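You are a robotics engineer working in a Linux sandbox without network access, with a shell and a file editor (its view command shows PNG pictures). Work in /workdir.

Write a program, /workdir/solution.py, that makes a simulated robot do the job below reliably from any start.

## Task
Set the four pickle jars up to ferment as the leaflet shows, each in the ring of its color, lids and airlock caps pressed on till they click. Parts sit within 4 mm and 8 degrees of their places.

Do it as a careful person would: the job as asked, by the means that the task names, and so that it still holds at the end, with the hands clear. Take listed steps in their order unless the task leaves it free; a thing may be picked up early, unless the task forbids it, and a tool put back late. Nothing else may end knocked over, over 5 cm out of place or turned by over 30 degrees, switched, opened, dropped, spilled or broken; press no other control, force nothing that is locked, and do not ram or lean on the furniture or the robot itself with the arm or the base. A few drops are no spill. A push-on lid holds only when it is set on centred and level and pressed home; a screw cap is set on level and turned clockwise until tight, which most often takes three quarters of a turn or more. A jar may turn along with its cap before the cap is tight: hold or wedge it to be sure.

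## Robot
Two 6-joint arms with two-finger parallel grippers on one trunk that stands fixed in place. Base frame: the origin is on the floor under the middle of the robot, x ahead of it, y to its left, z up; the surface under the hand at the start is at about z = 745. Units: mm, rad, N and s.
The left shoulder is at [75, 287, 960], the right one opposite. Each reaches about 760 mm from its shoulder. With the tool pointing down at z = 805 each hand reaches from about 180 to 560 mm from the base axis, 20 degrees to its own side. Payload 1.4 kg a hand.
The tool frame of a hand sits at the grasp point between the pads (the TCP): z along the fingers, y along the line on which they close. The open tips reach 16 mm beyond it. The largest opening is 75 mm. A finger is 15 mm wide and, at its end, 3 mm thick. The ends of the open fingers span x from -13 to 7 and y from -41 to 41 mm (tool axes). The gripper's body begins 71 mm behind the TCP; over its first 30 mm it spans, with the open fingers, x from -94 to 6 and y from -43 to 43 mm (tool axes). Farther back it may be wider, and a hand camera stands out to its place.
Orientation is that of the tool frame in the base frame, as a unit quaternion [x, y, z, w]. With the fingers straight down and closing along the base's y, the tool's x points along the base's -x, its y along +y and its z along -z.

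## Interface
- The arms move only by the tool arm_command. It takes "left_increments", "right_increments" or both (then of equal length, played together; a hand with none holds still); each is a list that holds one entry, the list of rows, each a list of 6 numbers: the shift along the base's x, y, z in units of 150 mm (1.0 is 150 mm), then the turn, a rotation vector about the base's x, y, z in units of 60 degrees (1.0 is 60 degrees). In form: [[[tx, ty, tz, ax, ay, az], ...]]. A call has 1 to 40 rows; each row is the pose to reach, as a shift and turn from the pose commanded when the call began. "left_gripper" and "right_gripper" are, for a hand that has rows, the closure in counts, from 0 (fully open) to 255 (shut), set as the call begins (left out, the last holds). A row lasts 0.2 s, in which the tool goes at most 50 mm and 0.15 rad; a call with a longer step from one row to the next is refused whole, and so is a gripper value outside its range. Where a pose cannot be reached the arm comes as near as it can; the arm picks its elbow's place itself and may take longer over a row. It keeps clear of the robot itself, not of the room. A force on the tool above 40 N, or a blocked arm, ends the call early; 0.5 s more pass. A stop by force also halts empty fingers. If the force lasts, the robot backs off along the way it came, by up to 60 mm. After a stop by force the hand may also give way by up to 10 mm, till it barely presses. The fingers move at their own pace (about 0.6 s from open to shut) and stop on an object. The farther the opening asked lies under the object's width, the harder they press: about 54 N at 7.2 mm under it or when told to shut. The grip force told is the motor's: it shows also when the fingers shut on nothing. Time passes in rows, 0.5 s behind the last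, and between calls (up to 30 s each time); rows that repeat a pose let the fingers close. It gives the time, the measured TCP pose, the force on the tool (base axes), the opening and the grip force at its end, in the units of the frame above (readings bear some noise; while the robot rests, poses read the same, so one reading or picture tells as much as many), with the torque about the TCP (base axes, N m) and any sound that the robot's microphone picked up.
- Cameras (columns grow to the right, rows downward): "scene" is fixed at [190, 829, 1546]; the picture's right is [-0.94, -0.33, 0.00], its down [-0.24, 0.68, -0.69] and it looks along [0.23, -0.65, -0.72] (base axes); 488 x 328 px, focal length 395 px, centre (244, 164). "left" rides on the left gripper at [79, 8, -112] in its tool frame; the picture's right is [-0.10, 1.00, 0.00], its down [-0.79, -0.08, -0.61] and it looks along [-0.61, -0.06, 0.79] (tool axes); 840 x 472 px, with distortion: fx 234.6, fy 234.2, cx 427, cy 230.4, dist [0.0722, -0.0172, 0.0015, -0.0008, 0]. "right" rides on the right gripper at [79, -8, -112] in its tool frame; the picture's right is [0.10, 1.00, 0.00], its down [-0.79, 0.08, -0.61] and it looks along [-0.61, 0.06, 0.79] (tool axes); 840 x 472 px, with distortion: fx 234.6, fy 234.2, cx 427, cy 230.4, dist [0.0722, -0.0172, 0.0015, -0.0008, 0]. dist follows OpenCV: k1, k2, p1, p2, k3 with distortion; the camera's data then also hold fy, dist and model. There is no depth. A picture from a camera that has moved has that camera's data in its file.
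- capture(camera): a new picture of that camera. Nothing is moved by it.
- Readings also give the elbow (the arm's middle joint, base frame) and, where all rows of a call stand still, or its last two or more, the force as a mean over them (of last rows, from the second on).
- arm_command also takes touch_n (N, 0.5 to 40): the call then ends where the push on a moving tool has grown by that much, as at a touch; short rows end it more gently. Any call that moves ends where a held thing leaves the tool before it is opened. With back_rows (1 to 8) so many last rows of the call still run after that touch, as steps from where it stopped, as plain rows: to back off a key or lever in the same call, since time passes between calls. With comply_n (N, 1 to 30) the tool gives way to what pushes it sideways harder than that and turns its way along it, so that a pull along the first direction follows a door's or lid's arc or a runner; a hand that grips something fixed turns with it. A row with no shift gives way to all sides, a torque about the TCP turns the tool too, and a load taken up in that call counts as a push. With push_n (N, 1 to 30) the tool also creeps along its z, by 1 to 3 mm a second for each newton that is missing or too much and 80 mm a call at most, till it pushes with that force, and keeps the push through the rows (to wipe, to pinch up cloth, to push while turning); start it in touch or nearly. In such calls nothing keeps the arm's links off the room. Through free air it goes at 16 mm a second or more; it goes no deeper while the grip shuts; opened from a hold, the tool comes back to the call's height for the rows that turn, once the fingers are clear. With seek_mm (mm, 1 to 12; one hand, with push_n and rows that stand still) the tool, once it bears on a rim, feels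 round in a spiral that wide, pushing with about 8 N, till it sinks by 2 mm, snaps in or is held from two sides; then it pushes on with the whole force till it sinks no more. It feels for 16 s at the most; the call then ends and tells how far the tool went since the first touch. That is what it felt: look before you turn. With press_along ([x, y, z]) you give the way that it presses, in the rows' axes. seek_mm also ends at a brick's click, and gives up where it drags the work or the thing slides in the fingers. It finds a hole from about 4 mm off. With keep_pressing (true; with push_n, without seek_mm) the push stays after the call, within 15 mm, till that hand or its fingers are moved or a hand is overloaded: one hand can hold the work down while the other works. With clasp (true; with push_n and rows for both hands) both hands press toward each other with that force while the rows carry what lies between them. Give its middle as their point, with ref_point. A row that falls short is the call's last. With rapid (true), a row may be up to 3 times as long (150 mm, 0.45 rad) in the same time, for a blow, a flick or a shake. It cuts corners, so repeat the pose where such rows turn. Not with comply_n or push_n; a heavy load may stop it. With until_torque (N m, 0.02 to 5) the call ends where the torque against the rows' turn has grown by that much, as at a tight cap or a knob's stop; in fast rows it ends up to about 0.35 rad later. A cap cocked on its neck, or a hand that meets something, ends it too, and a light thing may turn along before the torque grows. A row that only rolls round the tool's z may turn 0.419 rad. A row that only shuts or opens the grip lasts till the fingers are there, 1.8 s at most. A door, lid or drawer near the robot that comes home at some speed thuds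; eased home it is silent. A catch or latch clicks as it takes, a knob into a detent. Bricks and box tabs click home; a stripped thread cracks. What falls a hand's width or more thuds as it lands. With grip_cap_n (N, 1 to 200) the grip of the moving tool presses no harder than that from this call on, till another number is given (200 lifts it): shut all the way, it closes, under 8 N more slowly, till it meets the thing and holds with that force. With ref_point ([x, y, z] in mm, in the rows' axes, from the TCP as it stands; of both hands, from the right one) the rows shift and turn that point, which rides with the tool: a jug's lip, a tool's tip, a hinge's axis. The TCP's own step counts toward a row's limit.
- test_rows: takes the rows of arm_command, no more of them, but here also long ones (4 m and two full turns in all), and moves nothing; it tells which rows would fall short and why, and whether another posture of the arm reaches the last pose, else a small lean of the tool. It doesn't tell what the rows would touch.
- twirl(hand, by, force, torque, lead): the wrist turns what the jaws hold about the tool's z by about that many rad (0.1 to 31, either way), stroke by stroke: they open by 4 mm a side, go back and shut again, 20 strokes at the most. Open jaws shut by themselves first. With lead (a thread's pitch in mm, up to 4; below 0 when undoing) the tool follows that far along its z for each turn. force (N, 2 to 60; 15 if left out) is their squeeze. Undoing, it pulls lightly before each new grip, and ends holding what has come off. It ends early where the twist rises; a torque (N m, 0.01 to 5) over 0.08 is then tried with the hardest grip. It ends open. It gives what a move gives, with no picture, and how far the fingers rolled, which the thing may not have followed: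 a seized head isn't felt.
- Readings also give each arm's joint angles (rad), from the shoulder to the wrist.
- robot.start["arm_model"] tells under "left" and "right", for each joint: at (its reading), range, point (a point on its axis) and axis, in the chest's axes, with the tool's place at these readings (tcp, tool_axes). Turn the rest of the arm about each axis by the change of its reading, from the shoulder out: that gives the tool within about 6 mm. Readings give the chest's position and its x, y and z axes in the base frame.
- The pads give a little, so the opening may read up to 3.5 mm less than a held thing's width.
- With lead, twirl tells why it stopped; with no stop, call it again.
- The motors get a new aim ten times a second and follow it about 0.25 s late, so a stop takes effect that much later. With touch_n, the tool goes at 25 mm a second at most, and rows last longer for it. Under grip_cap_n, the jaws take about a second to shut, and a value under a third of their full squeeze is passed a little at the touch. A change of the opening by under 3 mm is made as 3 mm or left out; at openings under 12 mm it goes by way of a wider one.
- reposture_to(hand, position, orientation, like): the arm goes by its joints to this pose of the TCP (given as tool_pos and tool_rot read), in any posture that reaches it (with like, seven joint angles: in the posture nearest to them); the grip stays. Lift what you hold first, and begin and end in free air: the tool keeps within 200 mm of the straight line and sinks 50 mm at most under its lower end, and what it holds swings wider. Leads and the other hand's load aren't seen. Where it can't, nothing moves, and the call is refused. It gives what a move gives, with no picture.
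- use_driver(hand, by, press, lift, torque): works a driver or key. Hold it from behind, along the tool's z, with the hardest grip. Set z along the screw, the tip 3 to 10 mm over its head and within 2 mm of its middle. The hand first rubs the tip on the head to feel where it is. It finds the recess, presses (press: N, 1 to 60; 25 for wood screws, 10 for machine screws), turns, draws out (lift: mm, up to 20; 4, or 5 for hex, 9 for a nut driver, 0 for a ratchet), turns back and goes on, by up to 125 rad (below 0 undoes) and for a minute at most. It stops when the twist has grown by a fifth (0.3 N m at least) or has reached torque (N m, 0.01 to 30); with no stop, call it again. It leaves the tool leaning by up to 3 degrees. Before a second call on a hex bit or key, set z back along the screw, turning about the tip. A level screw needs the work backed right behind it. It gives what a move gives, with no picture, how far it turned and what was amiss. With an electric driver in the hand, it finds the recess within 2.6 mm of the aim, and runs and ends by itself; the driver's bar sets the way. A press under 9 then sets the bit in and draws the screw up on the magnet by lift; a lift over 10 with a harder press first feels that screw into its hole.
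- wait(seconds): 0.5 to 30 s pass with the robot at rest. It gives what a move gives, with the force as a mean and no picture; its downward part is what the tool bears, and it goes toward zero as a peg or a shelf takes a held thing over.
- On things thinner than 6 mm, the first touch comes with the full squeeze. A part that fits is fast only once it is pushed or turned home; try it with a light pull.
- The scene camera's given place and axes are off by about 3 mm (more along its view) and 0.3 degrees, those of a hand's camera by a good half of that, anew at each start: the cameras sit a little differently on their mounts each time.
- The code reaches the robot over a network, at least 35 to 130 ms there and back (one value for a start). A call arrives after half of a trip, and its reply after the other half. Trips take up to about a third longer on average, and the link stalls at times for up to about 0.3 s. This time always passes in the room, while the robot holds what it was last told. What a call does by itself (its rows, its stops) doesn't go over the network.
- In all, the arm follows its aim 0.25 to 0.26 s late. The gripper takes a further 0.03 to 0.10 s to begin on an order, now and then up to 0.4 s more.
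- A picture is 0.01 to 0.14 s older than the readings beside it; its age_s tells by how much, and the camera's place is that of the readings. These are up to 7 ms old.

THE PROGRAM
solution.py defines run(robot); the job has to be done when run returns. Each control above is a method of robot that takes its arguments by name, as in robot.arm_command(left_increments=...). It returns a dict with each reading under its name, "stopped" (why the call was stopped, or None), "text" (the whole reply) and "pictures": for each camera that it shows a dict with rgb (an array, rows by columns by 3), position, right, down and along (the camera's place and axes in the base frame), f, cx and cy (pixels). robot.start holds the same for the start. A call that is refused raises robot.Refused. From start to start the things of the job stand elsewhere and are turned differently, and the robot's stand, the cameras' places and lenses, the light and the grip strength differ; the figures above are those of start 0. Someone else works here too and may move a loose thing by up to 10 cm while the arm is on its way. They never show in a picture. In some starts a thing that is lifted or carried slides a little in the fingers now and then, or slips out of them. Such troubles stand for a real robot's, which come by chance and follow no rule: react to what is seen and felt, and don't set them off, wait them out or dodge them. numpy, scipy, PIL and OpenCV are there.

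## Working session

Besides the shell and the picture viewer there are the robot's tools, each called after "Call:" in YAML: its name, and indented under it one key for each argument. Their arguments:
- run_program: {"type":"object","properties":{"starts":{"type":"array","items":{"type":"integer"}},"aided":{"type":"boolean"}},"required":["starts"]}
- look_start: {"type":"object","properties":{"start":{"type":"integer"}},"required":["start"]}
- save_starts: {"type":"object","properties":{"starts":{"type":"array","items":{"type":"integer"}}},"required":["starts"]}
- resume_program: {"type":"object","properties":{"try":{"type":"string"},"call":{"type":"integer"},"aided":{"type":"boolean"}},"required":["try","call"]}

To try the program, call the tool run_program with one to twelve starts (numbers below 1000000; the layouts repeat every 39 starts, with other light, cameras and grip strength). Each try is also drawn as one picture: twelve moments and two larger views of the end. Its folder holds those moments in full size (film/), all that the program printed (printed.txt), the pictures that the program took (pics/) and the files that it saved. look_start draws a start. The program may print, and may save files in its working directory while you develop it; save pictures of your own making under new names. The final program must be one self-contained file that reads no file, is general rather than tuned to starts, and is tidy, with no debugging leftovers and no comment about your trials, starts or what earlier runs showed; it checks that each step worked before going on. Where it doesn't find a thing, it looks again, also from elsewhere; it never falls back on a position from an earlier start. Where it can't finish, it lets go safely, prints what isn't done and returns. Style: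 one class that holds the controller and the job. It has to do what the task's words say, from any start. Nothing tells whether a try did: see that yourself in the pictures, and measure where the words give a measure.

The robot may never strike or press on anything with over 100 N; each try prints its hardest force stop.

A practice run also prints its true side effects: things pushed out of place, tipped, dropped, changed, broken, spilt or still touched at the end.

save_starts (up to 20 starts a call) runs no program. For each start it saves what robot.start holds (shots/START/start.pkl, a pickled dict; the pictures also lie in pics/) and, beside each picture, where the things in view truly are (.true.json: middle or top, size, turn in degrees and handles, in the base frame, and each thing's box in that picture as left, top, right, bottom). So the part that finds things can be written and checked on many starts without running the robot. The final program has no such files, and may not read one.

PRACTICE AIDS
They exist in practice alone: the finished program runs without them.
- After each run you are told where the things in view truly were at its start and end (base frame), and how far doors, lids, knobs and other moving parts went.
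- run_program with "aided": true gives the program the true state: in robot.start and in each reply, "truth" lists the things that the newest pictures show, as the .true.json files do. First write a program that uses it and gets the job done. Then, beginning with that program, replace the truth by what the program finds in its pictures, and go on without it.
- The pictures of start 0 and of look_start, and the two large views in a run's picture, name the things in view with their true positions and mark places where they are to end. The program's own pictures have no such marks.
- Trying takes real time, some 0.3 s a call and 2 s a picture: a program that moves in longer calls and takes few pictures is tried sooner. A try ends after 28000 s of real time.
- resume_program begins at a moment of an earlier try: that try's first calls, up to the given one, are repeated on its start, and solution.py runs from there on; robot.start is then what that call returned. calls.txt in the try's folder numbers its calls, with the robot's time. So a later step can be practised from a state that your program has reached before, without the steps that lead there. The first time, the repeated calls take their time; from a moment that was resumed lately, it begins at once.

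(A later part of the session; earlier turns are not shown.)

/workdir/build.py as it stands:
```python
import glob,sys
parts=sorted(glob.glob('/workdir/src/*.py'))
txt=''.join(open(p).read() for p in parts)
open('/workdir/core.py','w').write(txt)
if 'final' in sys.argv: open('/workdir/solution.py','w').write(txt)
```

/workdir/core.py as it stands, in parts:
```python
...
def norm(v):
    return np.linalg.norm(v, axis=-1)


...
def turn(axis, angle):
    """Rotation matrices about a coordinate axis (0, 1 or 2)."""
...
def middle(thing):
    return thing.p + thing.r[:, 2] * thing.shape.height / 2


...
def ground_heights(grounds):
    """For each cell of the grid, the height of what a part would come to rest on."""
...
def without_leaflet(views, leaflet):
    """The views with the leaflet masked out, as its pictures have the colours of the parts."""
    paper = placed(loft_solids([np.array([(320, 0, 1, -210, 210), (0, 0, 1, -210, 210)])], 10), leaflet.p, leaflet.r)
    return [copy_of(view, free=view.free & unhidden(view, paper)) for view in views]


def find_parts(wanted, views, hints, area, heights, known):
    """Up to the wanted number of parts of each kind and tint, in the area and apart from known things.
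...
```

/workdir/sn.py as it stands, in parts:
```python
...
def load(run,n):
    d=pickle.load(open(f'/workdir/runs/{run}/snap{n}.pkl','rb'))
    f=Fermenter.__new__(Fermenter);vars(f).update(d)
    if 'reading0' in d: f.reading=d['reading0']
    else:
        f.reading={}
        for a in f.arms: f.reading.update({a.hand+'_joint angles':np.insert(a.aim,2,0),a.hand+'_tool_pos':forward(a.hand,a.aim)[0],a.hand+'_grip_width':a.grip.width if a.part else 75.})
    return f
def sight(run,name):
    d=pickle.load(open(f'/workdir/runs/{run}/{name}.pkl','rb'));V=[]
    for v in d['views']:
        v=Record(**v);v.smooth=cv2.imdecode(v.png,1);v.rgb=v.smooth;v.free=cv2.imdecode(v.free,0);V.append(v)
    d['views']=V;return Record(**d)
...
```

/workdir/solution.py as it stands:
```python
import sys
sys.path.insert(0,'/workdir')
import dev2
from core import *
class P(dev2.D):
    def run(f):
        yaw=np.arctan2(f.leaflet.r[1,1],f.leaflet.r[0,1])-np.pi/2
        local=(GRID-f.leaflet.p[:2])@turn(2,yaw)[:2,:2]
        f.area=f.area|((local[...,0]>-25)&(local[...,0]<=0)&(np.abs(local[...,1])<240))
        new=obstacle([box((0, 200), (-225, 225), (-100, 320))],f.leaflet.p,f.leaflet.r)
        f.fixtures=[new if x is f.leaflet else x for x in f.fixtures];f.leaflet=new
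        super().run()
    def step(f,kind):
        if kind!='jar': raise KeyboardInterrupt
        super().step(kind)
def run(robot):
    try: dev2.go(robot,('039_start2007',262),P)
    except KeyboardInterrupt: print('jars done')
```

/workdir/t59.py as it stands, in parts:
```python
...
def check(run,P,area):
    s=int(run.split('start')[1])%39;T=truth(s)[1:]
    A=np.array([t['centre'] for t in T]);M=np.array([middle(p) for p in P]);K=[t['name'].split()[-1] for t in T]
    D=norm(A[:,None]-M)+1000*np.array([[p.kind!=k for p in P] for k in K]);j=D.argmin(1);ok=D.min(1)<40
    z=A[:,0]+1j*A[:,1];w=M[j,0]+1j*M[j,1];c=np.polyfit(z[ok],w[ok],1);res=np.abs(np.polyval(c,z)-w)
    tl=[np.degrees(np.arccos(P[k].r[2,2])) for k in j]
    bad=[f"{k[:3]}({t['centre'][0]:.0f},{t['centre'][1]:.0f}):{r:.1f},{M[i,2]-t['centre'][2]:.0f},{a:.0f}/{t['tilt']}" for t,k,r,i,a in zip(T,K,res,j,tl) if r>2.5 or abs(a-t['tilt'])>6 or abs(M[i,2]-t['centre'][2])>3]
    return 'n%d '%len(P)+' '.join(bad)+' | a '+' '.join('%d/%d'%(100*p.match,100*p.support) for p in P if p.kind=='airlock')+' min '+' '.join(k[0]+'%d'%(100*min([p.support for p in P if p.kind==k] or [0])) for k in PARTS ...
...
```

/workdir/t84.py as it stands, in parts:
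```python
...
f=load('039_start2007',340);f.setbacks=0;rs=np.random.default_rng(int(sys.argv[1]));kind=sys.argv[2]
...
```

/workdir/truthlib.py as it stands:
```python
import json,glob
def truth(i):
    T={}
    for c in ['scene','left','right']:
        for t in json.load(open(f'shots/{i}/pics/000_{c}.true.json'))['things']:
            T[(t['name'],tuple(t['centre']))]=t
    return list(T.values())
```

View /workdir/v/a.png

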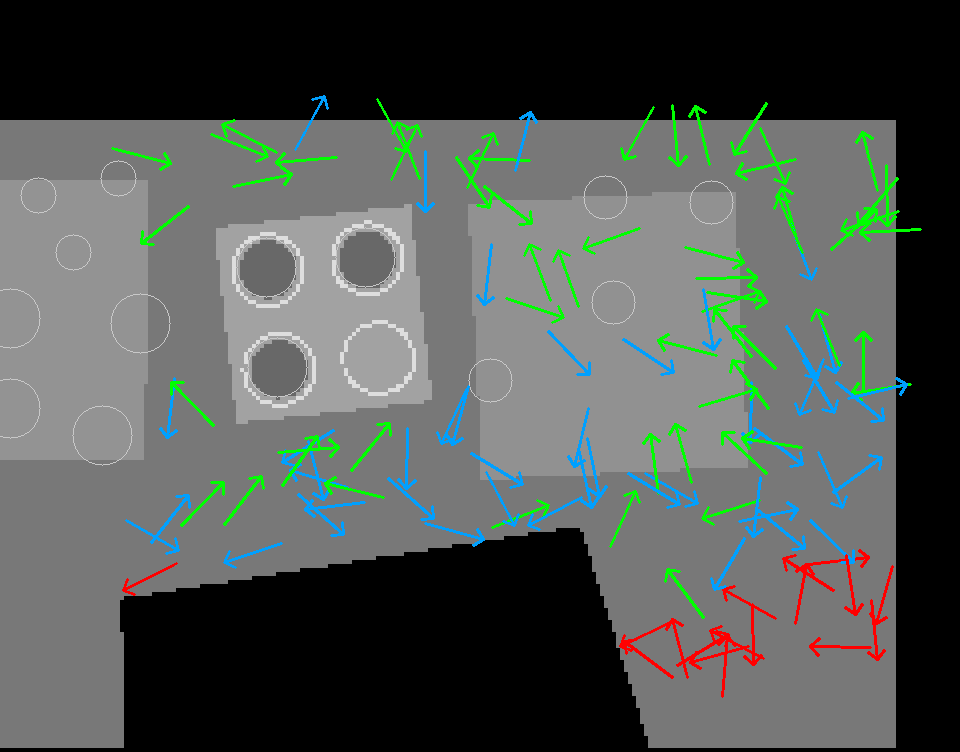

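```bash
cd /workdir && cat > t86.py <<'E'
from t59 import *
class Refused(Exception): pass
seen={}
for r in sorted(glob.glob('runs/03[0-9]_start*')):
    ns=sorted(int(p.split('survey')[1][:-4]) for p in glob.glob(r+'/survey*.pkl'))
    if ns and ns[0]<90 and os.path.exists(f'{r}/snap{ns[0]}.pkl'): seen[int(r.split('start')[1])%39]=(r[5:],ns[0])
for run,n in list(seen.values())[int(sys.argv[1])::2]:
    d=sight(run,f'survey{n}');f=load(run,n);V=d.views
    for t in d.things+d.boards: t.shape=SHAPES[t.kind]
    leaf=getattr(f,'leaflet',None)
    if leaf is None: continue
    yaw=np.arctan2(leaf.r[1,1],leaf.r[0,1])-np.pi/2;local=(GRID-leaf.p[:2])@turn(2,yaw)[:2,:2]
    area=d.area|((local[...,0]>-25)&(local[...,0]<=0)&(np.abs(local[...,1])<240));t=time.time()
    P=find_parts(KIT,V,without_leaflet(V,leaf),area,ground_heights(d.things[:1]+d.boards),d.things[:1]+d.boards)
    print(run,'%.0fs'%(time.time()-t),check(run,P,area).split('|')[0],'maxdiff %.1f'%max(min(norm(middle(p)-middle(o)) for o in d.things[1:] if o.kind==p.kind) for p in P),flush=True)
E
(OMP_NUM_THREADS=1 python3 t86.py 0 > o1.txt 2>&1 & OMP_NUM_THREADS=1 python3 t86.py 1 > o2.txt 2>&1; wait); cat o1.txt o2.txt | cut -c1-150
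```

```text
030_start48 9s n20   maxdiff 0.5
030_start51 12s n20   maxdiff 0.4
030_start55 14s n20   maxdiff 1.0
039_start1072 9s n20   maxdiff 0.6
034_start194 10s n20   maxdiff 0.6
032_start64 13s n20   maxdiff 0.4
033_start73 13s n20   maxdiff 0.7
037_start1011 13s n20   maxdiff 1.0
033_start101 20s n20 jar(670,332):5.4,-3,20/20 wei(505,298):4.3,0,1/0 jar(489,528):26.4,-1,90/90 wei(535,209):3.7,0,1/0 jar(584,478):7.8,-1,19/21 wei(
039_start1046 16s n20   maxdiff 0.5
033_start131 22s n20   maxdiff 0.7
034_start159 14s n20   maxdiff 0.5
034_start163 20s n20   maxdiff 1.4
034_start178 17s n20   maxdiff 0.7
037_start1063 12s n20   maxdiff 0.8
035_start180 13s n20   maxdiff 0.6
037_start1054 11s n20   maxdiff 0.4
039_start1997 25s n19 air(335,-335):49.8,-2,0/0  maxdiff 0.4
039_start2016 13s n20   maxdiff 0.5
030_start50 10s n20   maxdiff 0.9
030_start54 21s n20   maxdiff 0.8
030_start56 16s n20   maxdiff 0.4
035_start186 13s n20   maxdiff 0.8
033_start60 18s n20   maxdiff 1.0
039_start2020 13s n20   maxdiff 0.4
039_start2024 14s n20   maxdiff 0.6
033_start76 16s n20   maxdiff 0.8
033_start104 14s n20   maxdiff 0.6
035_start189 17s n20   maxdiff 1.6
035_start158 16s n20   maxdiff 0.6
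034_start160 14s n20 air(458,-634):3.6,-3,90/90  maxdiff 0.5
034_start176 14s n20   maxdiff 0.6
035_start184 14s n20   maxdiff 0.5
035_start169 12s n20   maxdiff 0.5
035_start185 10s n20   maxdiff 1.0
039_start1994 11s n20   maxdiff 0.4
039_start2007 13s n20   maxdiff 0.5
```

```bash
cd /workdir && cat > t87.py <<'E'
from t59 import *
class Refused(Exception): pass
run='039_start1997';n=sorted(int(p.split('survey')[1][:-4]) for p in glob.glob(f'runs/{run}/survey*.pkl'))[0]
d=sight(run,f'survey{n}');f=load(run,n);V=d.views;leaf=f.leaflet
print([(middle(t),round(t.match,2),round(t.support,2),round(t.strength,2)) for t in d.things if t.kind=='airlock'])
_fp=core.fit_part
def fp(kind,tint,views,near,*a):
    r=_fp(kind,tint,views,near,*a);print('  near',near,r and (middle(r),round(r.match,2),round(r.support,2)));return r
core.fit_part=fp
yaw=np.arctan2(leaf.r[1,1],leaf.r[0,1])-np.pi/2;local=(GRID-leaf.p[:2])@turn(2,yaw)[:2,:2]
known=[t for t in d.things if t.kind!='airlock']+d.boards
for area in (d.area,d.area|((local[...,0]>-25)&(local[...,0]<=0)&(np.abs(local[...,1])<240))):
    P=find_parts(KIT[-1:],V,without_leaflet(V,leaf),area,ground_heights(d.things[:1]+d.boards),known);print(len(P))
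E
OMP_NUM_THREADS=1 python3 t87.py
```

```text
[(array([ 271.52, -318.9 ,  784.85]), np.float32(0.79), np.float64(0.55), np.float32(0.58)), (array([ 520.74, -392.47,  775.04]), np.float32(0.68), np.float64(0.57), np.float32(0.68)), (array([ 243.39, -371.31,  784.95]), np.float32(0.76), np.float64(0.53), np.float32(0.59)), (array([ 316.46, -340.88,  786.73]), np.float32(0.67), np.float64(0.56), np.float32(0.58))]
  near [ 522. -392.] (array([ 520.7 , -392.45,  775.2 ]), np.float32(0.68), np.float64(0.57))
  near [ 246. -372.] (array([ 243.41, -371.32,  784.94]), np.float32(0.77), np.float64(0.54))
  near [ 314. -344.] None
  near [ 270. -320.] (array([ 271.49, -318.94,  784.82]), np.float32(0.79), np.float64(0.56))
  near [ 898. -392.] None
  near [ 898. -228.] None
  near [686. 644.] None
  near [898. 632.] None
3
  near [ 522. -392.] (array([ 520.7 , -392.45,  775.2 ]), np.float32(0.68), np.float64(0.57))
  near [ 246. -372.] (array([ 243.41, -371.32,  784.94]), np.float32(0.77), np.float64(0.54))
  near [ 314. -344.] None
  near [ 270. -320.] (array([ 271.49, -318.94,  784.82]), np.float32(0.79), np.float64(0.56))
  near [ 898. -392.] None
  near [ 898. -228.] None
  near [686. 644.] None
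  near [898. 632.] None
3
```

```bash
cd /workdir && python3 build.py final && diff final_036.py solution.py; awk 'length>120' solution.py; python3 -m pyflakes solution.py 2>&1 | head; python3 -c "import ast;ast.parse(open('solution.py').read())"; cp solution.py final_041.py; md5sum solution.py; python3 -c "
import numpy as np
r=np.random.default_rng(7);L=r.permutation(39)
print([int(39*r.integers(100,20000)+l) for l in L])"
```

```text
60a61,69
> def turns_along(rotations):
>     """Rotation vectors from the first of these rotations to each later one, with no jump at half a turn."""
>     turns = rotvec(rotations @ rotations[0].T)
>     for last, present in zip(turns, turns[1:]):
>         if norm(present - last) > np.pi:
>             present -= 2 * np.pi * unit(present)
>     return turns[1:]
> 
> 
917,918c926,927
<     return (obstacle([box((-8, 200), (-225, 225), (-100, 320))], edge.p, edge.r @ turn(1, 0.54)),
<             (local[..., 0] > -20) & (np.abs(local[..., 1]) < 235 + 0.15 * local[..., 0]))
---
>     return (obstacle([box((0, 200), (-225, 225), (-100, 320))], edge.p, edge.r @ turn(1, 0.54)),
>             (local[..., 0] > 0) & (np.abs(local[..., 1]) < 235 + 0.15 * local[..., 0]))
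1002c1011
<     if best.r[2, 2] < 0.5 and best.support < 0.45 and best.match > 0.4:
---
>     if best.r[2, 2] < 0.5 and best.support < 0.45 and best.match > (0.22 if kind == "jar" else 0.4):
1011,1013c1020,1021
< def find_parts(wanted, views, area, leaflet, heights, known):
<     """Up to the wanted number of parts of each kind and tint, in the area and apart from known things."""
<     terrain, found = ndimage.grey_closing(ndimage.grey_opening(heights, 7), 7), []
---
> def without_leaflet(views, leaflet):
>     """The views with the leaflet masked out, as its pictures have the colours of the parts."""
1015c1023,1031
<     plain = [copy_of(view, free=view.free & unhidden(view, paper)) for view in views]
---
>     return [copy_of(view, free=view.free & unhidden(view, paper)) for view in views]
> 
> 
> def find_parts(wanted, views, hints, area, heights, known):
>     """Up to the wanted number of parts of each kind and tint, in the area and apart from known things.
> 
>     Their colours in the hints, which are the views with perhaps more masked out, tell where to look.
>     """
>     terrain, found = ndimage.grey_closing(ndimage.grey_opening(heights, 7), 7), []
1018c1034
<         shares = [colour_votes(plain, np.dstack([GRID, terrain + height]), tints(tint)) for height in LOOKS[kind][1]]
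---
>         shares = [colour_votes(hints, np.dstack([GRID, terrain + height]), tints(tint)) for height in LOOKS[kind][1]]
1111c1127
<     "jar": [(62, -2, 60, 0), (72, -2, 60, 0.3), (50, 4, 60, 0.6), (30, 6, 60, 1.2)],
---
>     "jar": [(62, -2, 60, 0), (72, -2, 60, 0.3), (50, 4, 60, 0.6), (30, 6, 60, 1.2), (42, 11, 60, 2.5)],
1318a1335
> TRIM_KEPT = 0.018  # so much of what was learned in one posture is taken along to the next
1415c1432
<         steps = np.hstack([(p[1:] - p[0]) / 150, rotvec(r[1:] @ r[0].T) / (np.pi / 3)])
---
>         steps = np.hstack([(p[1:] - p[0]) / 150, turns_along(r) / (np.pi / 3)])
1507a1525
>         arm.trim = np.clip(arm.trim, TRIM - TRIM_KEPT, TRIM + TRIM_KEPT)
1539c1557
<         arm.trim = np.clip(arm.trim, TRIM - 0.018, TRIM + 0.018)
---
>         arm.trim = np.clip(arm.trim, TRIM - 2 * TRIM_KEPT, TRIM + 2 * TRIM_KEPT)
1612c1630
<         self.find_missing(views)
---
>         self.find_missing(views, without_leaflet(views, self.leaflet))
1630,1632c1648,1649
<     def find_missing(self, views):
<         self.things += find_parts(self.missing(), views, self.area, self.leaflet, self.heights(),
<                                   self.things + self.boards)
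---
>     def find_missing(self, views, hints):
>         self.things += find_parts(self.missing(), views, hints, self.area, self.heights(), self.things + self.boards)
1655c1672,1673
<         self.find_missing(views)
---
>         for hints in (without_leaflet(views, self.leaflet), views):
>             self.find_missing(views, hints)
1808c1826
<         """The stance for taking a part; with brush, the hand may touch other loose parts."""
---
>         """The stance for taking a part; with brush, the hand may touch loose parts and graze the rest."""
1810c1828
<         pick = stance(arm, part, grip, grip.wide, self.grounds, near + self.fixtures)
---
>         pick = stance(arm, part, grip, grip.wide, self.grounds, near + self.fixtures, -1.0 if brush else 1.0)
1814c1832,1835
<         """How to get a part to a goal: the pick (None for a held part), the hand-over if any, and the place."""
---
>         """How to get a part to a goal: the pick (None for a held part), the hand-over if any, and the place.
> 
>         The last resort is a pick with no place: the part then gets put down where it is easier to take.
>         """
1841c1862
<         return None
---
>         return Record(pick=picks[0], meeting=None, place=None) if brush and picks and places and not holder else None
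python3.13: No module named pyflakes
c2ff88ec0c67f862e07b43e0dfbd4de6  solution.py
[756916, 365703, 631346, 715699, 642982, 492228, 346449, 402892, 210557, 389512, 298348, 195999, 774762, 13029, 79356, 153230, 755963, 540982, 688289, 159606, 563462, 290703, 383442, 6794, 483178, 648064, 519005, 123762, 418164, 211591, 752762, 687122, 148459, 399521, 733241, 661393, 553327, 500391, 36593]
```

Call:
run_program:
  starts: [756916,365703,631346,715699,642982,492228,346449,402892]

```text
start 756916: the program ran to its end; ended at 1375 s after 889 calls; force stops 0; side effects: none; picture: runs/041_start756916/film.png
truly, at the start (base frame, mm): fermenting caddy middle [464.0, -108.0, 762.0], turned -160.0 degrees; cucumber pickle jar middle [570.0, 196.0, 804.0], turned -30.0 degrees; pickling weight middle [470.0, 190.0, 768.0], turned -90.0 degrees; airlock middle [590.0, -554.0, 775.0], turned 58.0 degrees; carrot pickle jar middle [464.0, 315.0, 804.0], turned -156.0 degrees; pickling weight middle [421.0, 66.0, 768.0], turned 120.0 degrees; airlock middle [347.0, -556.0, 775.0], turned 131.0 degrees; cabbage pickle jar middle [578.0, 343.0, 800.0], turned 147.0 degrees; pickling weight middle [328.0, 335.0, 765.0], turned 68.0 degrees; airlock middle [316.0, -475.0, 775.0], turned 1.0 degrees; lemon pickle jar middle [346.0, 104.0, 804.0], turned 91.0 degrees; pickling weight middle [341.0, 213.0, 768.0], turned 174.0 degrees; airlock middle [458.0, -634.0, 760.0], turned -43.0 degrees; fermenting lid middle [603.0, -291.0, 768.0], turned -174.0 degrees; airlock cap middle [365.0, -280.0, 761.0], turned -90.0 degrees; fermenting lid middle [585.0, -395.0, 768.0], turned -23.0 degrees
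truly, at the end (base frame, mm): fermenting caddy middle [463.0, -106.0, 762.0], turned -159.0 degrees; cucumber pickle jar middle [528.0, -136.0, 809.0], turned -60.0 degrees; pickling weight middle [490.0, -42.0, 839.0], turned -110.0 degrees; airlock middle [398.0, -76.0, 886.0], turned 118.0 degrees; carrot pickle jar middle [434.0, -171.0, 809.0], turned 154.0 degrees; pickling weight middle [526.0, -136.0, 839.0], turned 92.0 degrees; airlock middle [492.0, -41.0, 886.0], turned -158.0 degrees; cabbage pickle jar middle [491.0, -41.0, 809.0], turned 50.0 degrees; pickling weight middle [398.0, -77.0, 839.0], turned -27.0 degrees; airlock middle [527.0, -136.0, 886.0], turned 60.0 degrees; lemon pickle jar middle [398.0, -77.0, 809.0], turned 60.0 degrees; pickling weight middle [434.0, -170.0, 839.0], turned 133.0 degrees; airlock middle [434.0, -171.0, 886.0], turned -3.0 degrees; fermenting lid middle [434.0, -171.0, 861.0], turned -154.0 degrees; airlock cap middle [492.0, -41.0, 913.0], turned -70.0 degrees; fermenting lid middle [491.0, -41.0, 861.0], turned 16.0 degrees
Setback: the weight has slipped out of the left hand

start 365703: the program ran to its end; ended at 1437 s after 934 calls; force stops 0; side effects: none; picture: runs/041_start365703/film.png
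truly, at the start (base frame, mm): fermenting caddy middle [441.0, 40.0, 762.0], turned 170.0 degrees; cucumber pickle jar middle [480.0, 339.0, 804.0], turned 169.0 degrees; pickling weight middle [372.0, 372.0, 768.0], turned -178.0 degrees; airlock middle [573.0, -276.0, 775.0], turned -103.0 degrees; carrot pickle jar middle [421.0, 452.0, 804.0], turned -129.0 degrees; pickling weight middle [456.0, 196.0, 765.0], turned -3.0 degrees; airlock middle [554.0, -403.0, 775.0], turned 43.0 degrees; cabbage pickle jar middle [548.0, 493.0, 801.0], turned -43.0 degrees; pickling weight middle [332.0, 453.0, 768.0], turned 34.0 degrees; airlock middle [500.0, -316.0, 785.0], turned -11.0 degrees; lemon pickle jar middle [543.0, 211.0, 804.0], turned 19.0 degrees; pickling weight middle [336.0, 291.0, 768.0], turned 117.0 degrees; airlock middle [291.0, -319.0, 785.0], turned -146.0 degrees; fermenting lid middle [547.0, -137.0, 768.0], turned 176.0 degrees; airlock cap middle [290.0, -161.0, 761.0], turned -120.0 degrees; fermenting lid middle [510.0, -240.0, 768.0], turned -90.0 degrees
truly, at the end (base frame, mm): fermenting caddy middle [441.0, 40.0, 762.0], turned 170.0 degrees; cucumber pickle jar middle [482.0, -18.0, 809.0], turned 129.0 degrees; pickling weight middle [481.0, -17.0, 839.0], turned 131.0 degrees; airlock middle [401.0, 99.0, 886.0], turned -53.0 degrees; carrot pickle jar middle [382.0, -1.0, 809.0], turned 171.0 degrees; pickling weight middle [381.0, -1.0, 839.0], turned -76.0 degrees; airlock middle [499.0, 80.0, 886.0], turned 93.0 degrees; cabbage pickle jar middle [499.0, 81.0, 809.0], turned -140.0 degrees; pickling weight middle [497.0, 81.0, 839.0], turned -20.0 degrees; airlock middle [482.0, -18.0, 886.0], turned 18.0 degrees; lemon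 pickle jar middle [401.0, 98.0, 809.0], turned 0.0 degrees; pickling weight middle [399.0, 99.0, 839.0], turned -99.0 degrees; airlock middle [383.0, 0.0, 886.0], turned -56.0 degrees; fermenting lid middle [482.0, -18.0, 861.0], turned -174.0 degrees; airlock cap middle [499.0, 80.0, 913.0], turned -70.0 degrees; fermenting lid middle [382.0, -1.0, 861.0], turned -61.0 degrees
Setback: the weight has slipped out of the left hand
Setback: the weight has slipped out of the left hand

start 631346: the program ran to its end; ended at 1372 s after 872 calls; force stops 0; side effects: none; picture: runs/041_start631346/film.png
truly, at the start (base frame, mm): fermenting caddy middle [507.0, -49.0, 762.0], turned -85.0 degrees; cucumber pickle jar middle [679.0, 243.0, 800.0], turned 88.0 degrees; pickling weight middle [598.0, 302.0, 768.0], turned -2.0 degrees; airlock middle [737.0, -427.0, 760.0], turned -97.0 degrees; carrot pickle jar middle [503.0, 362.0, 804.0], turned 55.0 degrees; pickling weight middle [461.0, 123.0, 768.0], turned -150.0 degrees; airlock middle [429.0, -582.0, 760.0], turned -177.0 degrees; cabbage pickle jar middle [608.0, 395.0, 800.0], turned 171.0 degrees; pickling weight middle [405.0, 364.0, 768.0], turned 155.0 degrees; airlock middle [588.0, -507.0, 775.0], turned -136.0 degrees; lemon pickle jar middle [610.0, 150.0, 804.0], turned -115.0 degrees; pickling weight middle [385.0, 185.0, 768.0], turned -125.0 degrees; airlock middle [369.0, -508.0, 775.0], turned 164.0 degrees; fermenting lid middle [668.0, -261.0, 766.0], turned 165.0 degrees; airlock cap middle [401.0, -201.0, 759.0], turned 164.0 degrees; fermenting lid middle [637.0, -357.0, 768.0], turned -125.0 degrees
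truly, at the end (base frame, mm): fermenting caddy middle [507.0, -49.0, 762.0], turned -85.0 degrees; cucumber pickle jar middle [553.0, 5.0, 809.0], turned 69.0 degrees; pickling weight middle [462.0, -104.0, 839.0], turned -54.0 degrees; airlock middle [461.0, -103.0, 886.0], turned -81.0 degrees; carrot pickle jar middle [562.0, -94.0, 809.0], turned 5.0 degrees; pickling weight middle [554.0, 5.0, 839.0], turned -161.0 degrees; airlock middle [454.0, -3.0, 886.0], turned -22.0 degrees; cabbage pickle jar middle [453.0, -4.0, 809.0], turned 99.0 degrees; pickling weight middle [455.0, -4.0, 839.0], turned 105.0 degrees; airlock middle [562.0, -94.0, 886.0], turned -85.0 degrees; lemon pickle jar middle [461.0, -103.0, 809.0], turned -145.0 degrees; pickling weight middle [562.0, -93.0, 839.0], turned -155.0 degrees; airlock middle [554.0, 5.0, 886.0], turned -127.0 degrees; fermenting lid middle [461.0, -103.0, 861.0], turned -175.0 degrees; airlock cap middle [461.0, -103.0, 913.0], turned 122.0 degrees; fermenting lid middle [553.0, 5.0, 861.0], turned -85.0 degrees
Setback: the weight does not show where it was

start 715699: the program ran to its end; ended at 1210 s after 732 calls; force stops 0; side effects: none; picture: runs/041_start715699/film.png
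truly, at the start (base frame, mm): fermenting caddy middle [397.0, 66.0, 762.0], turned -90.0 degrees; cucumber pickle jar middle [518.0, 365.0, 804.0], turned -75.0 degrees; pickling weight middle [429.0, 357.0, 768.0], turned -85.0 degrees; airlock middle [292.0, -290.0, 785.0], turned -2.0 degrees; carrot pickle jar middle [389.0, 470.0, 804.0], turned 27.0 degrees; pickling weight middle [348.0, 231.0, 768.0], turned -152.0 degrees; airlock middle [434.0, -373.0, 785.0], turned 34.0 degrees; cabbage pickle jar middle [579.0, 463.0, 800.0], turned -154.0 degrees; pickling weight middle [291.0, 421.0, 768.0], turned 134.0 degrees; airlock middle [269.0, -355.0, 775.0], turned 12.0 degrees; lemon pickle jar middle [482.0, 273.0, 804.0], turned 172.0 degrees; pickling weight middle [329.0, 301.0, 768.0], turned 65.0 degrees; airlock middle [338.0, -391.0, 775.0], turned 77.0 degrees; fermenting lid middle [506.0, -118.0, 768.0], turned -37.0 degrees; airlock cap middle [282.0, -132.0, 761.0], turned -48.0 degrees; fermenting lid middle [553.0, -205.0, 768.0], turned 176.0 degrees
truly, at the end (base frame, mm): fermenting caddy middle [398.0, 66.0, 762.0], turned -90.0 degrees; cucumber pickle jar middle [449.0, 116.0, 809.0], turned -105.0 degrees; pickling weight middle [449.0, 116.0, 839.0], turned -117.0 degrees; airlock middle [448.0, 16.0, 886.0], turned -13.0 degrees; carrot pickle jar middle [448.0, 16.0, 809.0], turned -44.0 degrees; airlock middle [348.0, 116.0, 886.0], turned 85.0 degrees; cabbage pickle jar middle [348.0, 116.0, 809.0], turned 164.0 degrees; pickling weight middle [348.0, 17.0, 839.0], turned 65.0 degrees; airlock middle [348.0, 17.0, 886.0], turned 122.0 degrees; lemon pickle jar middle [348.0, 16.0, 809.0], turned 142.0 degrees; pickling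 weight middle [448.0, 16.0, 839.0], turned 35.0 degrees; airlock middle [449.0, 116.0, 886.0], turned 157.0 degrees; fermenting lid middle [448.0, 16.0, 861.0], turned -18.0 degrees; airlock cap middle [449.0, 116.0, 913.0], turned -18.0 degrees; fermenting lid middle [348.0, 116.0, 861.0], turned -145.0 degrees; airlock cap middle [348.0, 116.0, 913.0], turned -90.0 degrees

start 642982: the program ran to its end; ended at 1258 s after 778 calls; force stops 0; side effects: none; picture: runs/041_start642982/film.png
truly, at the start (base frame, mm): fermenting caddy middle [398.0, 24.0, 762.0], turned -94.0 degrees; cucumber pickle jar middle [497.0, 354.0, 804.0], turned -79.0 degrees; pickling weight middle [385.0, 357.0, 768.0], turned 32.0 degrees; airlock middle [582.0, -309.0, 775.0], turned 97.0 degrees; carrot pickle jar middle [405.0, 442.0, 804.0], turned -104.0 degrees; pickling weight middle [263.0, 245.0, 767.0], turned 101.0 degrees; airlock middle [330.0, -302.0, 785.0], turned -6.0 degrees; cabbage pickle jar middle [490.0, 485.0, 804.0], turned -91.0 degrees; pickling weight middle [303.0, 412.0, 768.0], turned 56.0 degrees; airlock middle [271.0, -265.0, 775.0], turned 67.0 degrees; lemon pickle jar middle [571.0, 231.0, 800.0], turned 42.0 degrees; pickling weight middle [288.0, 323.0, 768.0], turned -134.0 degrees; airlock middle [508.0, -407.0, 775.0], turned 126.0 degrees; fermenting lid middle [570.0, -116.0, 764.0], turned 166.0 degrees; airlock cap middle [286.0, -164.0, 761.0], turned 134.0 degrees; fermenting lid middle [510.0, -240.0, 768.0], turned -90.0 degrees
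truly, at the end (base frame, mm): fermenting caddy middle [399.0, 24.0, 762.0], turned -95.0 degrees; cucumber pickle jar middle [453.0, 70.0, 809.0], turned -122.0 degrees; pickling weight middle [444.0, -31.0, 839.0], turned -20.0 degrees; airlock middle [352.0, 77.0, 886.0], turned 147.0 degrees; carrot pickle jar middle [444.0, -30.0, 809.0], turned -164.0 degrees; pickling weight middle [353.0, 78.0, 839.0], turned 4.0 degrees; airlock middle [345.0, -22.0, 886.0], turned 12.0 degrees; cabbage pickle jar middle [353.0, 77.0, 809.0], turned -141.0 degrees; pickling weight middle [452.0, 69.0, 839.0], turned -7.0 degrees; airlock middle [453.0, 70.0, 886.0], turned 108.0 degrees; lemon pickle jar middle [345.0, -22.0, 809.0], turned -9.0 degrees; pickling weight middle [345.0, -21.0, 839.0], turned 137.0 degrees; airlock middle [444.0, -29.0, 886.0], turned 176.0 degrees; fermenting lid middle [345.0, -22.0, 861.0], turned -157.0 degrees; airlock cap middle [453.0, 70.0, 913.0], turned -177.0 degrees; fermenting lid middle [444.0, -30.0, 861.0], turned -62.0 degrees

start 492228: the program ran to its end; ended at 1220 s after 783 calls; force stops 0; side effects: none; picture: runs/041_start492228/film.png
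truly, at the start (base frame, mm): fermenting caddy middle [501.0, 21.0, 762.0], turned 178.0 degrees; cucumber pickle jar middle [632.0, 293.0, 804.0], turned -81.0 degrees; pickling weight middle [493.0, 328.0, 768.0], turned 21.0 degrees; airlock middle [527.0, -364.0, 785.0], turned -7.0 degrees; carrot pickle jar middle [540.0, 422.0, 804.0], turned -166.0 degrees; pickling weight middle [513.0, 209.0, 768.0], turned 2.0 degrees; airlock middle [685.0, -441.0, 775.0], turned 34.0 degrees; cabbage pickle jar middle [633.0, 383.0, 804.0], turned -86.0 degrees; pickling weight middle [445.0, 439.0, 765.0], turned 68.0 degrees; airlock middle [403.0, -424.0, 785.0], turned -2.0 degrees; lemon pickle jar middle [653.0, 186.0, 804.0], turned -31.0 degrees; pickling weight middle [415.0, 241.0, 768.0], turned 139.0 degrees; airlock middle [488.0, -456.0, 775.0], turned 58.0 degrees; fermenting lid middle [628.0, -216.0, 768.0], turned 143.0 degrees; airlock cap middle [375.0, -154.0, 756.0], turned 113.0 degrees; fermenting lid middle [601.0, -302.0, 768.0], turned -92.0 degrees
truly, at the end (base frame, mm): fermenting caddy middle [501.0, 21.0, 762.0], turned 178.0 degrees; cucumber pickle jar middle [550.0, -30.0, 809.0], turned -120.0 degrees; pickling weight middle [448.0, -28.0, 839.0], turned -20.0 degrees; airlock middle [453.0, 73.0, 886.0], turned 64.0 degrees; carrot pickle jar middle [449.0, -27.0, 809.0], turned 132.0 degrees; pickling weight middle [548.0, -31.0, 839.0], turned -17.0 degrees; airlock middle [553.0, 70.0, 886.0], turned 83.0 degrees; cabbage pickle jar middle [553.0, 70.0, 809.0], turned -116.0 degrees; pickling weight middle [454.0, 72.0, 839.0], turned -37.0 degrees; airlock middle [449.0, -27.0, 886.0], turned 76.0 degrees; lemon pickle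 jar middle [453.0, 73.0, 809.0], turned -46.0 degrees; pickling weight middle [553.0, 70.0, 839.0], turned 129.0 degrees; airlock middle [550.0, -30.0, 886.0], turned 107.0 degrees; fermenting lid middle [553.0, 70.0, 861.0], turned 171.0 degrees; airlock cap middle [553.0, 70.0, 913.0], turned 156.0 degrees; fermenting lid middle [550.0, -30.0, 861.0], turned -63.0 degrees

start 346449: the program ran to its end; ended at 1448 s after 908 calls; force stops 0; side effects: none; picture: runs/041_start346449/film.png
truly, at the start (base frame, mm): fermenting caddy middle [420.0, -7.0, 762.0], turned 6.0 degrees; cucumber pickle jar middle [585.0, 296.0, 804.0], turned -74.0 degrees; pickling weight middle [495.0, 286.0, 768.0], turned -84.0 degrees; airlock middle [535.0, -370.0, 785.0], turned 110.0 degrees; carrot pickle jar middle [473.0, 393.0, 804.0], turned 37.0 degrees; pickling weight middle [465.0, 208.0, 768.0], turned -179.0 degrees; airlock middle [485.0, -355.0, 785.0], turned -177.0 degrees; cabbage pickle jar middle [596.0, 405.0, 804.0], turned -113.0 degrees; pickling weight middle [372.0, 372.0, 768.0], turned 71.0 degrees; airlock middle [585.0, -456.0, 775.0], turned -165.0 degrees; lemon pickle jar middle [377.0, 157.0, 804.0], turned 70.0 degrees; pickling weight middle [421.0, 272.0, 768.0], turned -118.0 degrees; airlock middle [365.0, -345.0, 770.0], turned 59.0 degrees; fermenting lid middle [609.0, -177.0, 765.0], turned -50.0 degrees; airlock cap middle [399.0, -164.0, 761.0], turned 107.0 degrees; fermenting lid middle [560.0, -290.0, 768.0], turned -90.0 degrees
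truly, at the end (base frame, mm): fermenting caddy middle [420.0, -6.0, 762.0], turned 6.0 degrees; cucumber pickle jar middle [366.0, 38.0, 809.0], turned -114.0 degrees; pickling weight middle [476.0, -52.0, 839.0], turned -122.0 degrees; airlock middle [465.0, 49.0, 886.0], turned 160.0 degrees; carrot pickle jar middle [465.0, 49.0, 809.0], turned -13.0 degrees; pickling weight middle [465.0, 50.0, 839.0], turned 162.0 degrees; airlock middle [475.0, -51.0, 886.0], turned -137.0 degrees; cabbage pickle jar middle [375.0, -61.0, 809.0], turned 175.0 degrees; pickling weight middle [374.0, -61.0, 839.0], turned 11.0 degrees; airlock middle [366.0, 38.0, 886.0], turned -96.0 degrees; lemon pickle jar middle [475.0, -51.0, 809.0], turned 40.0 degrees; pickling weight middle [365.0, 39.0, 839.0], turned -158.0 degrees; airlock middle [375.0, -61.0, 886.0], turned 98.0 degrees; fermenting lid middle [375.0, -61.0, 861.0], turned -29.0 degrees; airlock cap middle [475.0, -51.0, 913.0], turned 116.0 degrees; fermenting lid middle [475.0, -51.0, 861.0], turned -60.0 degrees
Setback: the jar has to be taken anew
Setback: the weight has slipped out of the left hand

start 402892: the program ran to its end; ended at 1327 s after 848 calls; force stops 0; side effects: none; picture: runs/041_start402892/film.png
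truly, at the start (base frame, mm): fermenting caddy middle [536.0, -25.0, 762.0], turned -87.0 degrees; cucumber pickle jar middle [671.0, 258.0, 800.0], turned -43.0 degrees; pickling weight middle [510.0, 252.0, 768.0], turned -88.0 degrees; airlock middle [644.0, -553.0, 760.0], turned -153.0 degrees; carrot pickle jar middle [507.0, 342.0, 804.0], turned -103.0 degrees; pickling weight middle [419.0, 174.0, 768.0], turned -12.0 degrees; airlock middle [583.0, -493.0, 760.0], turned -123.0 degrees; cabbage pickle jar middle [602.0, 372.0, 804.0], turned 180.0 degrees; pickling weight middle [377.0, 337.0, 768.0], turned 157.0 degrees; airlock middle [382.0, -435.0, 785.0], turned 48.0 degrees; lemon pickle jar middle [643.0, 161.0, 804.0], turned -33.0 degrees; pickling weight middle [420.0, 249.0, 768.0], turned -88.0 degrees; airlock middle [414.0, -495.0, 775.0], turned 49.0 degrees; fermenting lid middle [670.0, -238.0, 766.0], turned -42.0 degrees; airlock cap middle [415.0, -230.0, 761.0], turned -90.0 degrees; fermenting lid middle [664.0, -354.0, 767.0], turned 41.0 degrees
truly, at the end (base frame, mm): fermenting caddy middle [535.0, -25.0, 762.0], turned -87.0 degrees; cucumber pickle jar middle [583.0, 28.0, 809.0], turned -62.0 degrees; pickling weight middle [482.0, 24.0, 839.0], turned -117.0 degrees; airlock middle [483.0, 23.0, 886.0], turned -173.0 degrees; carrot pickle jar middle [589.0, -72.0, 809.0], turned -143.0 degrees; pickling weight middle [589.0, -71.0, 839.0], turned -44.0 degrees; airlock middle [489.0, -78.0, 886.0], turned -154.0 degrees; cabbage pickle jar middle [483.0, 23.0, 809.0], turned 140.0 degrees; pickling weight middle [488.0, -78.0, 839.0], turned 108.0 degrees; airlock middle [583.0, 28.0, 886.0], turned 98.0 degrees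; lemon pickle jar middle [488.0, -78.0, 809.0], turned -62.0 degrees; pickling weight middle [584.0, 29.0, 839.0], turned -119.0 degrees; airlock middle [589.0, -72.0, 886.0], turned 100.0 degrees; fermenting lid middle [483.0, 23.0, 861.0], turned -1.0 degrees; airlock cap middle [583.0, 28.0, 913.0], turned -59.0 degrees; fermenting lid middle [488.0, -78.0, 861.0], turned 76.0 degrees
```

```bash
cd /workdir && md5sum solution.py final_041.py && cat > ends3.py <<'E'
# last observer/own pictures of each try, cropped round the caps
import cv2,glob,sys,numpy as np
ims=[]
for d in sorted(glob.glob(f'runs/{sys.argv[1]}_start*')):
    fs=sorted(glob.glob(d+'/pics/*.png'),key=lambda f:int(f.split('/')[-1].split('_')[0]))[-2:]
    for f in fs:
        im=cv2.rotate(cv2.imread(f),cv2.ROTATE_180);b,g,r=np.int32(im).transpose(2,0,1)
        m=(r>120)&(r>2.6*g)&(r>2.6*b)&(g-b<25);ys,xs=np.nonzero(m[120:]);cx,cy=(int(np.median(xs)),int(np.median(ys))+120) if len(xs) else (420,300)
        x0=int(np.clip(cx-170,0,500));y0=int(np.clip(cy-90,0,192));c=im[y0:y0+280,x0:x0+340].copy()
        cv2.putText(c,d.split('start')[1],(5,20),0,0.6,(255,255,255),2);ims.append(c)
ims+=[ims[0]*0]*(-len(ims)%4)
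cv2.imwrite('v/a.png',np.vstack([np.hstack(ims[i:i+4]) for i in range(0,len(ims),4)]))
E
python3 ends3.py 041
```

```text
c2ff88ec0c67f862e07b43e0dfbd4de6  solution.py
c2ff88ec0c67f862e07b43e0dfbd4de6  final_041.py
```

View /workdir/v/a.png

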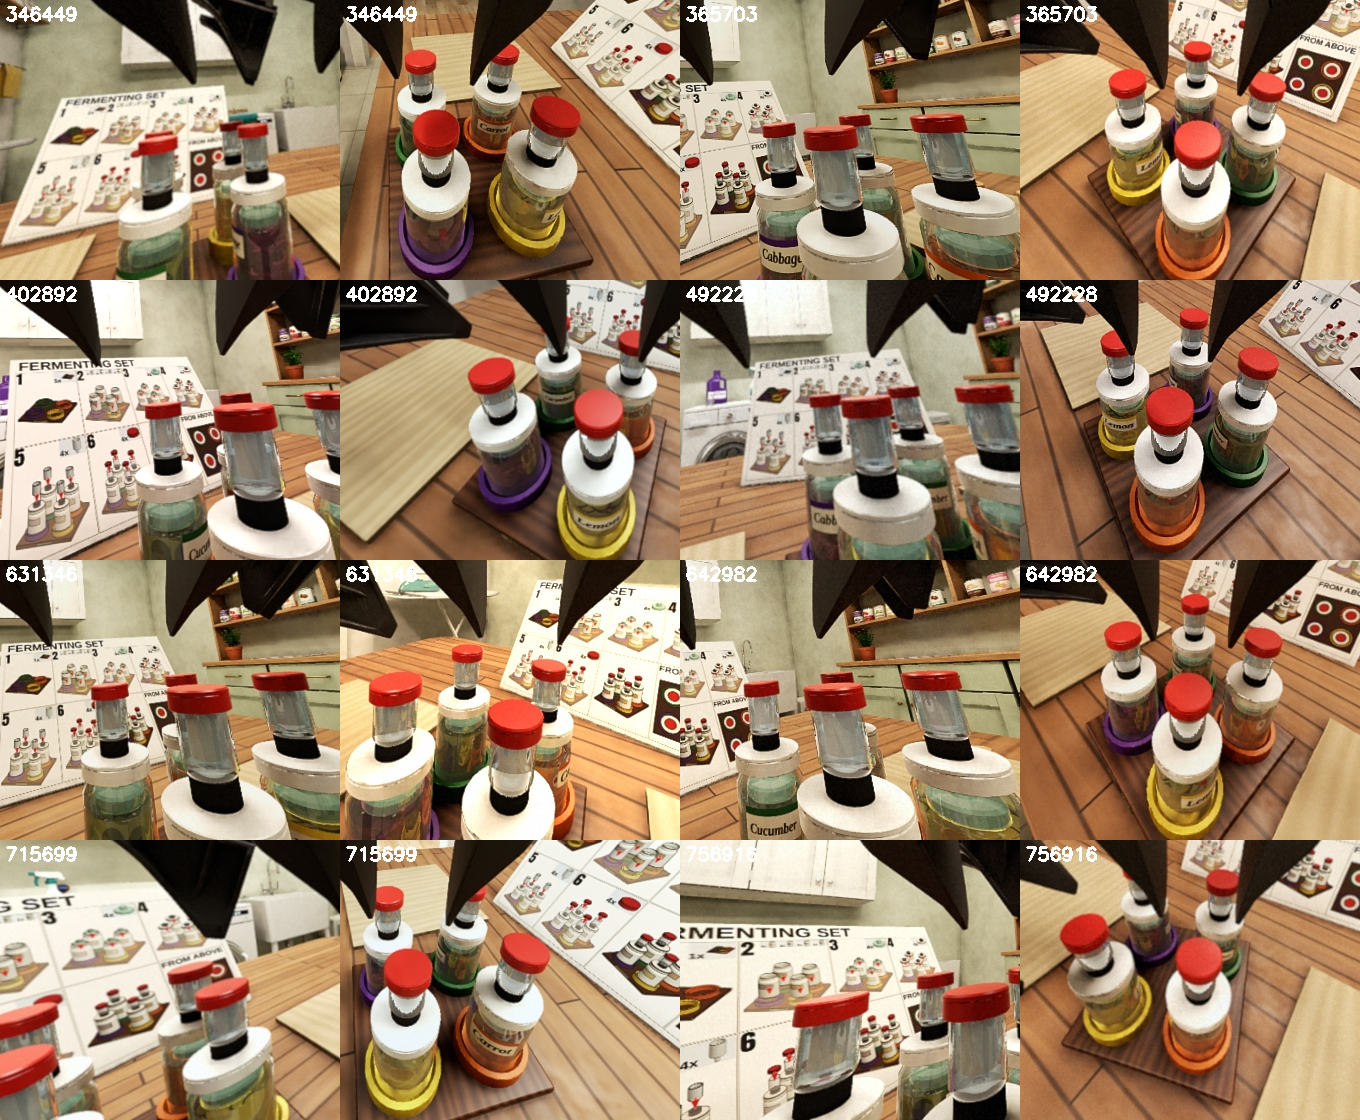

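```bash
cd /workdir && md5sum solution.py final_041.py && wc -l solution.py && ls runs | tail -10 && cat ends3.py
```

```text
c2ff88ec0c67f862e07b43e0dfbd4de6  solution.py
c2ff88ec0c67f862e07b43e0dfbd4de6  final_041.py
2081 solution.py
039_start2024
040_start2007
041_start346449
041_start365703
041_start402892
041_start492228
041_start631346
041_start642982
041_start715699
041_start756916
# last observer/own pictures of each try, cropped round the caps
import cv2,glob,sys,numpy as np
ims=[]
for d in sorted(glob.glob(f'runs/{sys.argv[1]}_start*')):
    fs=sorted(glob.glob(d+'/pics/*.png'),key=lambda f:int(f.split('/')[-1].split('_')[0]))[-2:]
    for f in fs:
        im=cv2.rotate(cv2.imread(f),cv2.ROTATE_180);b,g,r=np.int32(im).transpose(2,0,1)
        m=(r>120)&(r>2.6*g)&(r>2.6*b)&(g-b<25);ys,xs=np.nonzero(m[120:]);cx,cy=(int(np.median(xs)),int(np.median(ys))+120) if len(xs) else (420,300)
        x0=int(np.clip(cx-170,0,500));y0=int(np.clip(cy-90,0,192));c=im[y0:y0+280,x0:x0+340].copy()
        cv2.putText(c,d.split('start')[1],(5,20),0,0.6,(255,255,255),2);ims.append(c)
ims+=[ims[0]*0]*(-len(ims)%4)
cv2.imwrite('v/a.png',np.vstack([np.hstack(ims[i:i+4]) for i in range(0,len(ims),4)]))
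```

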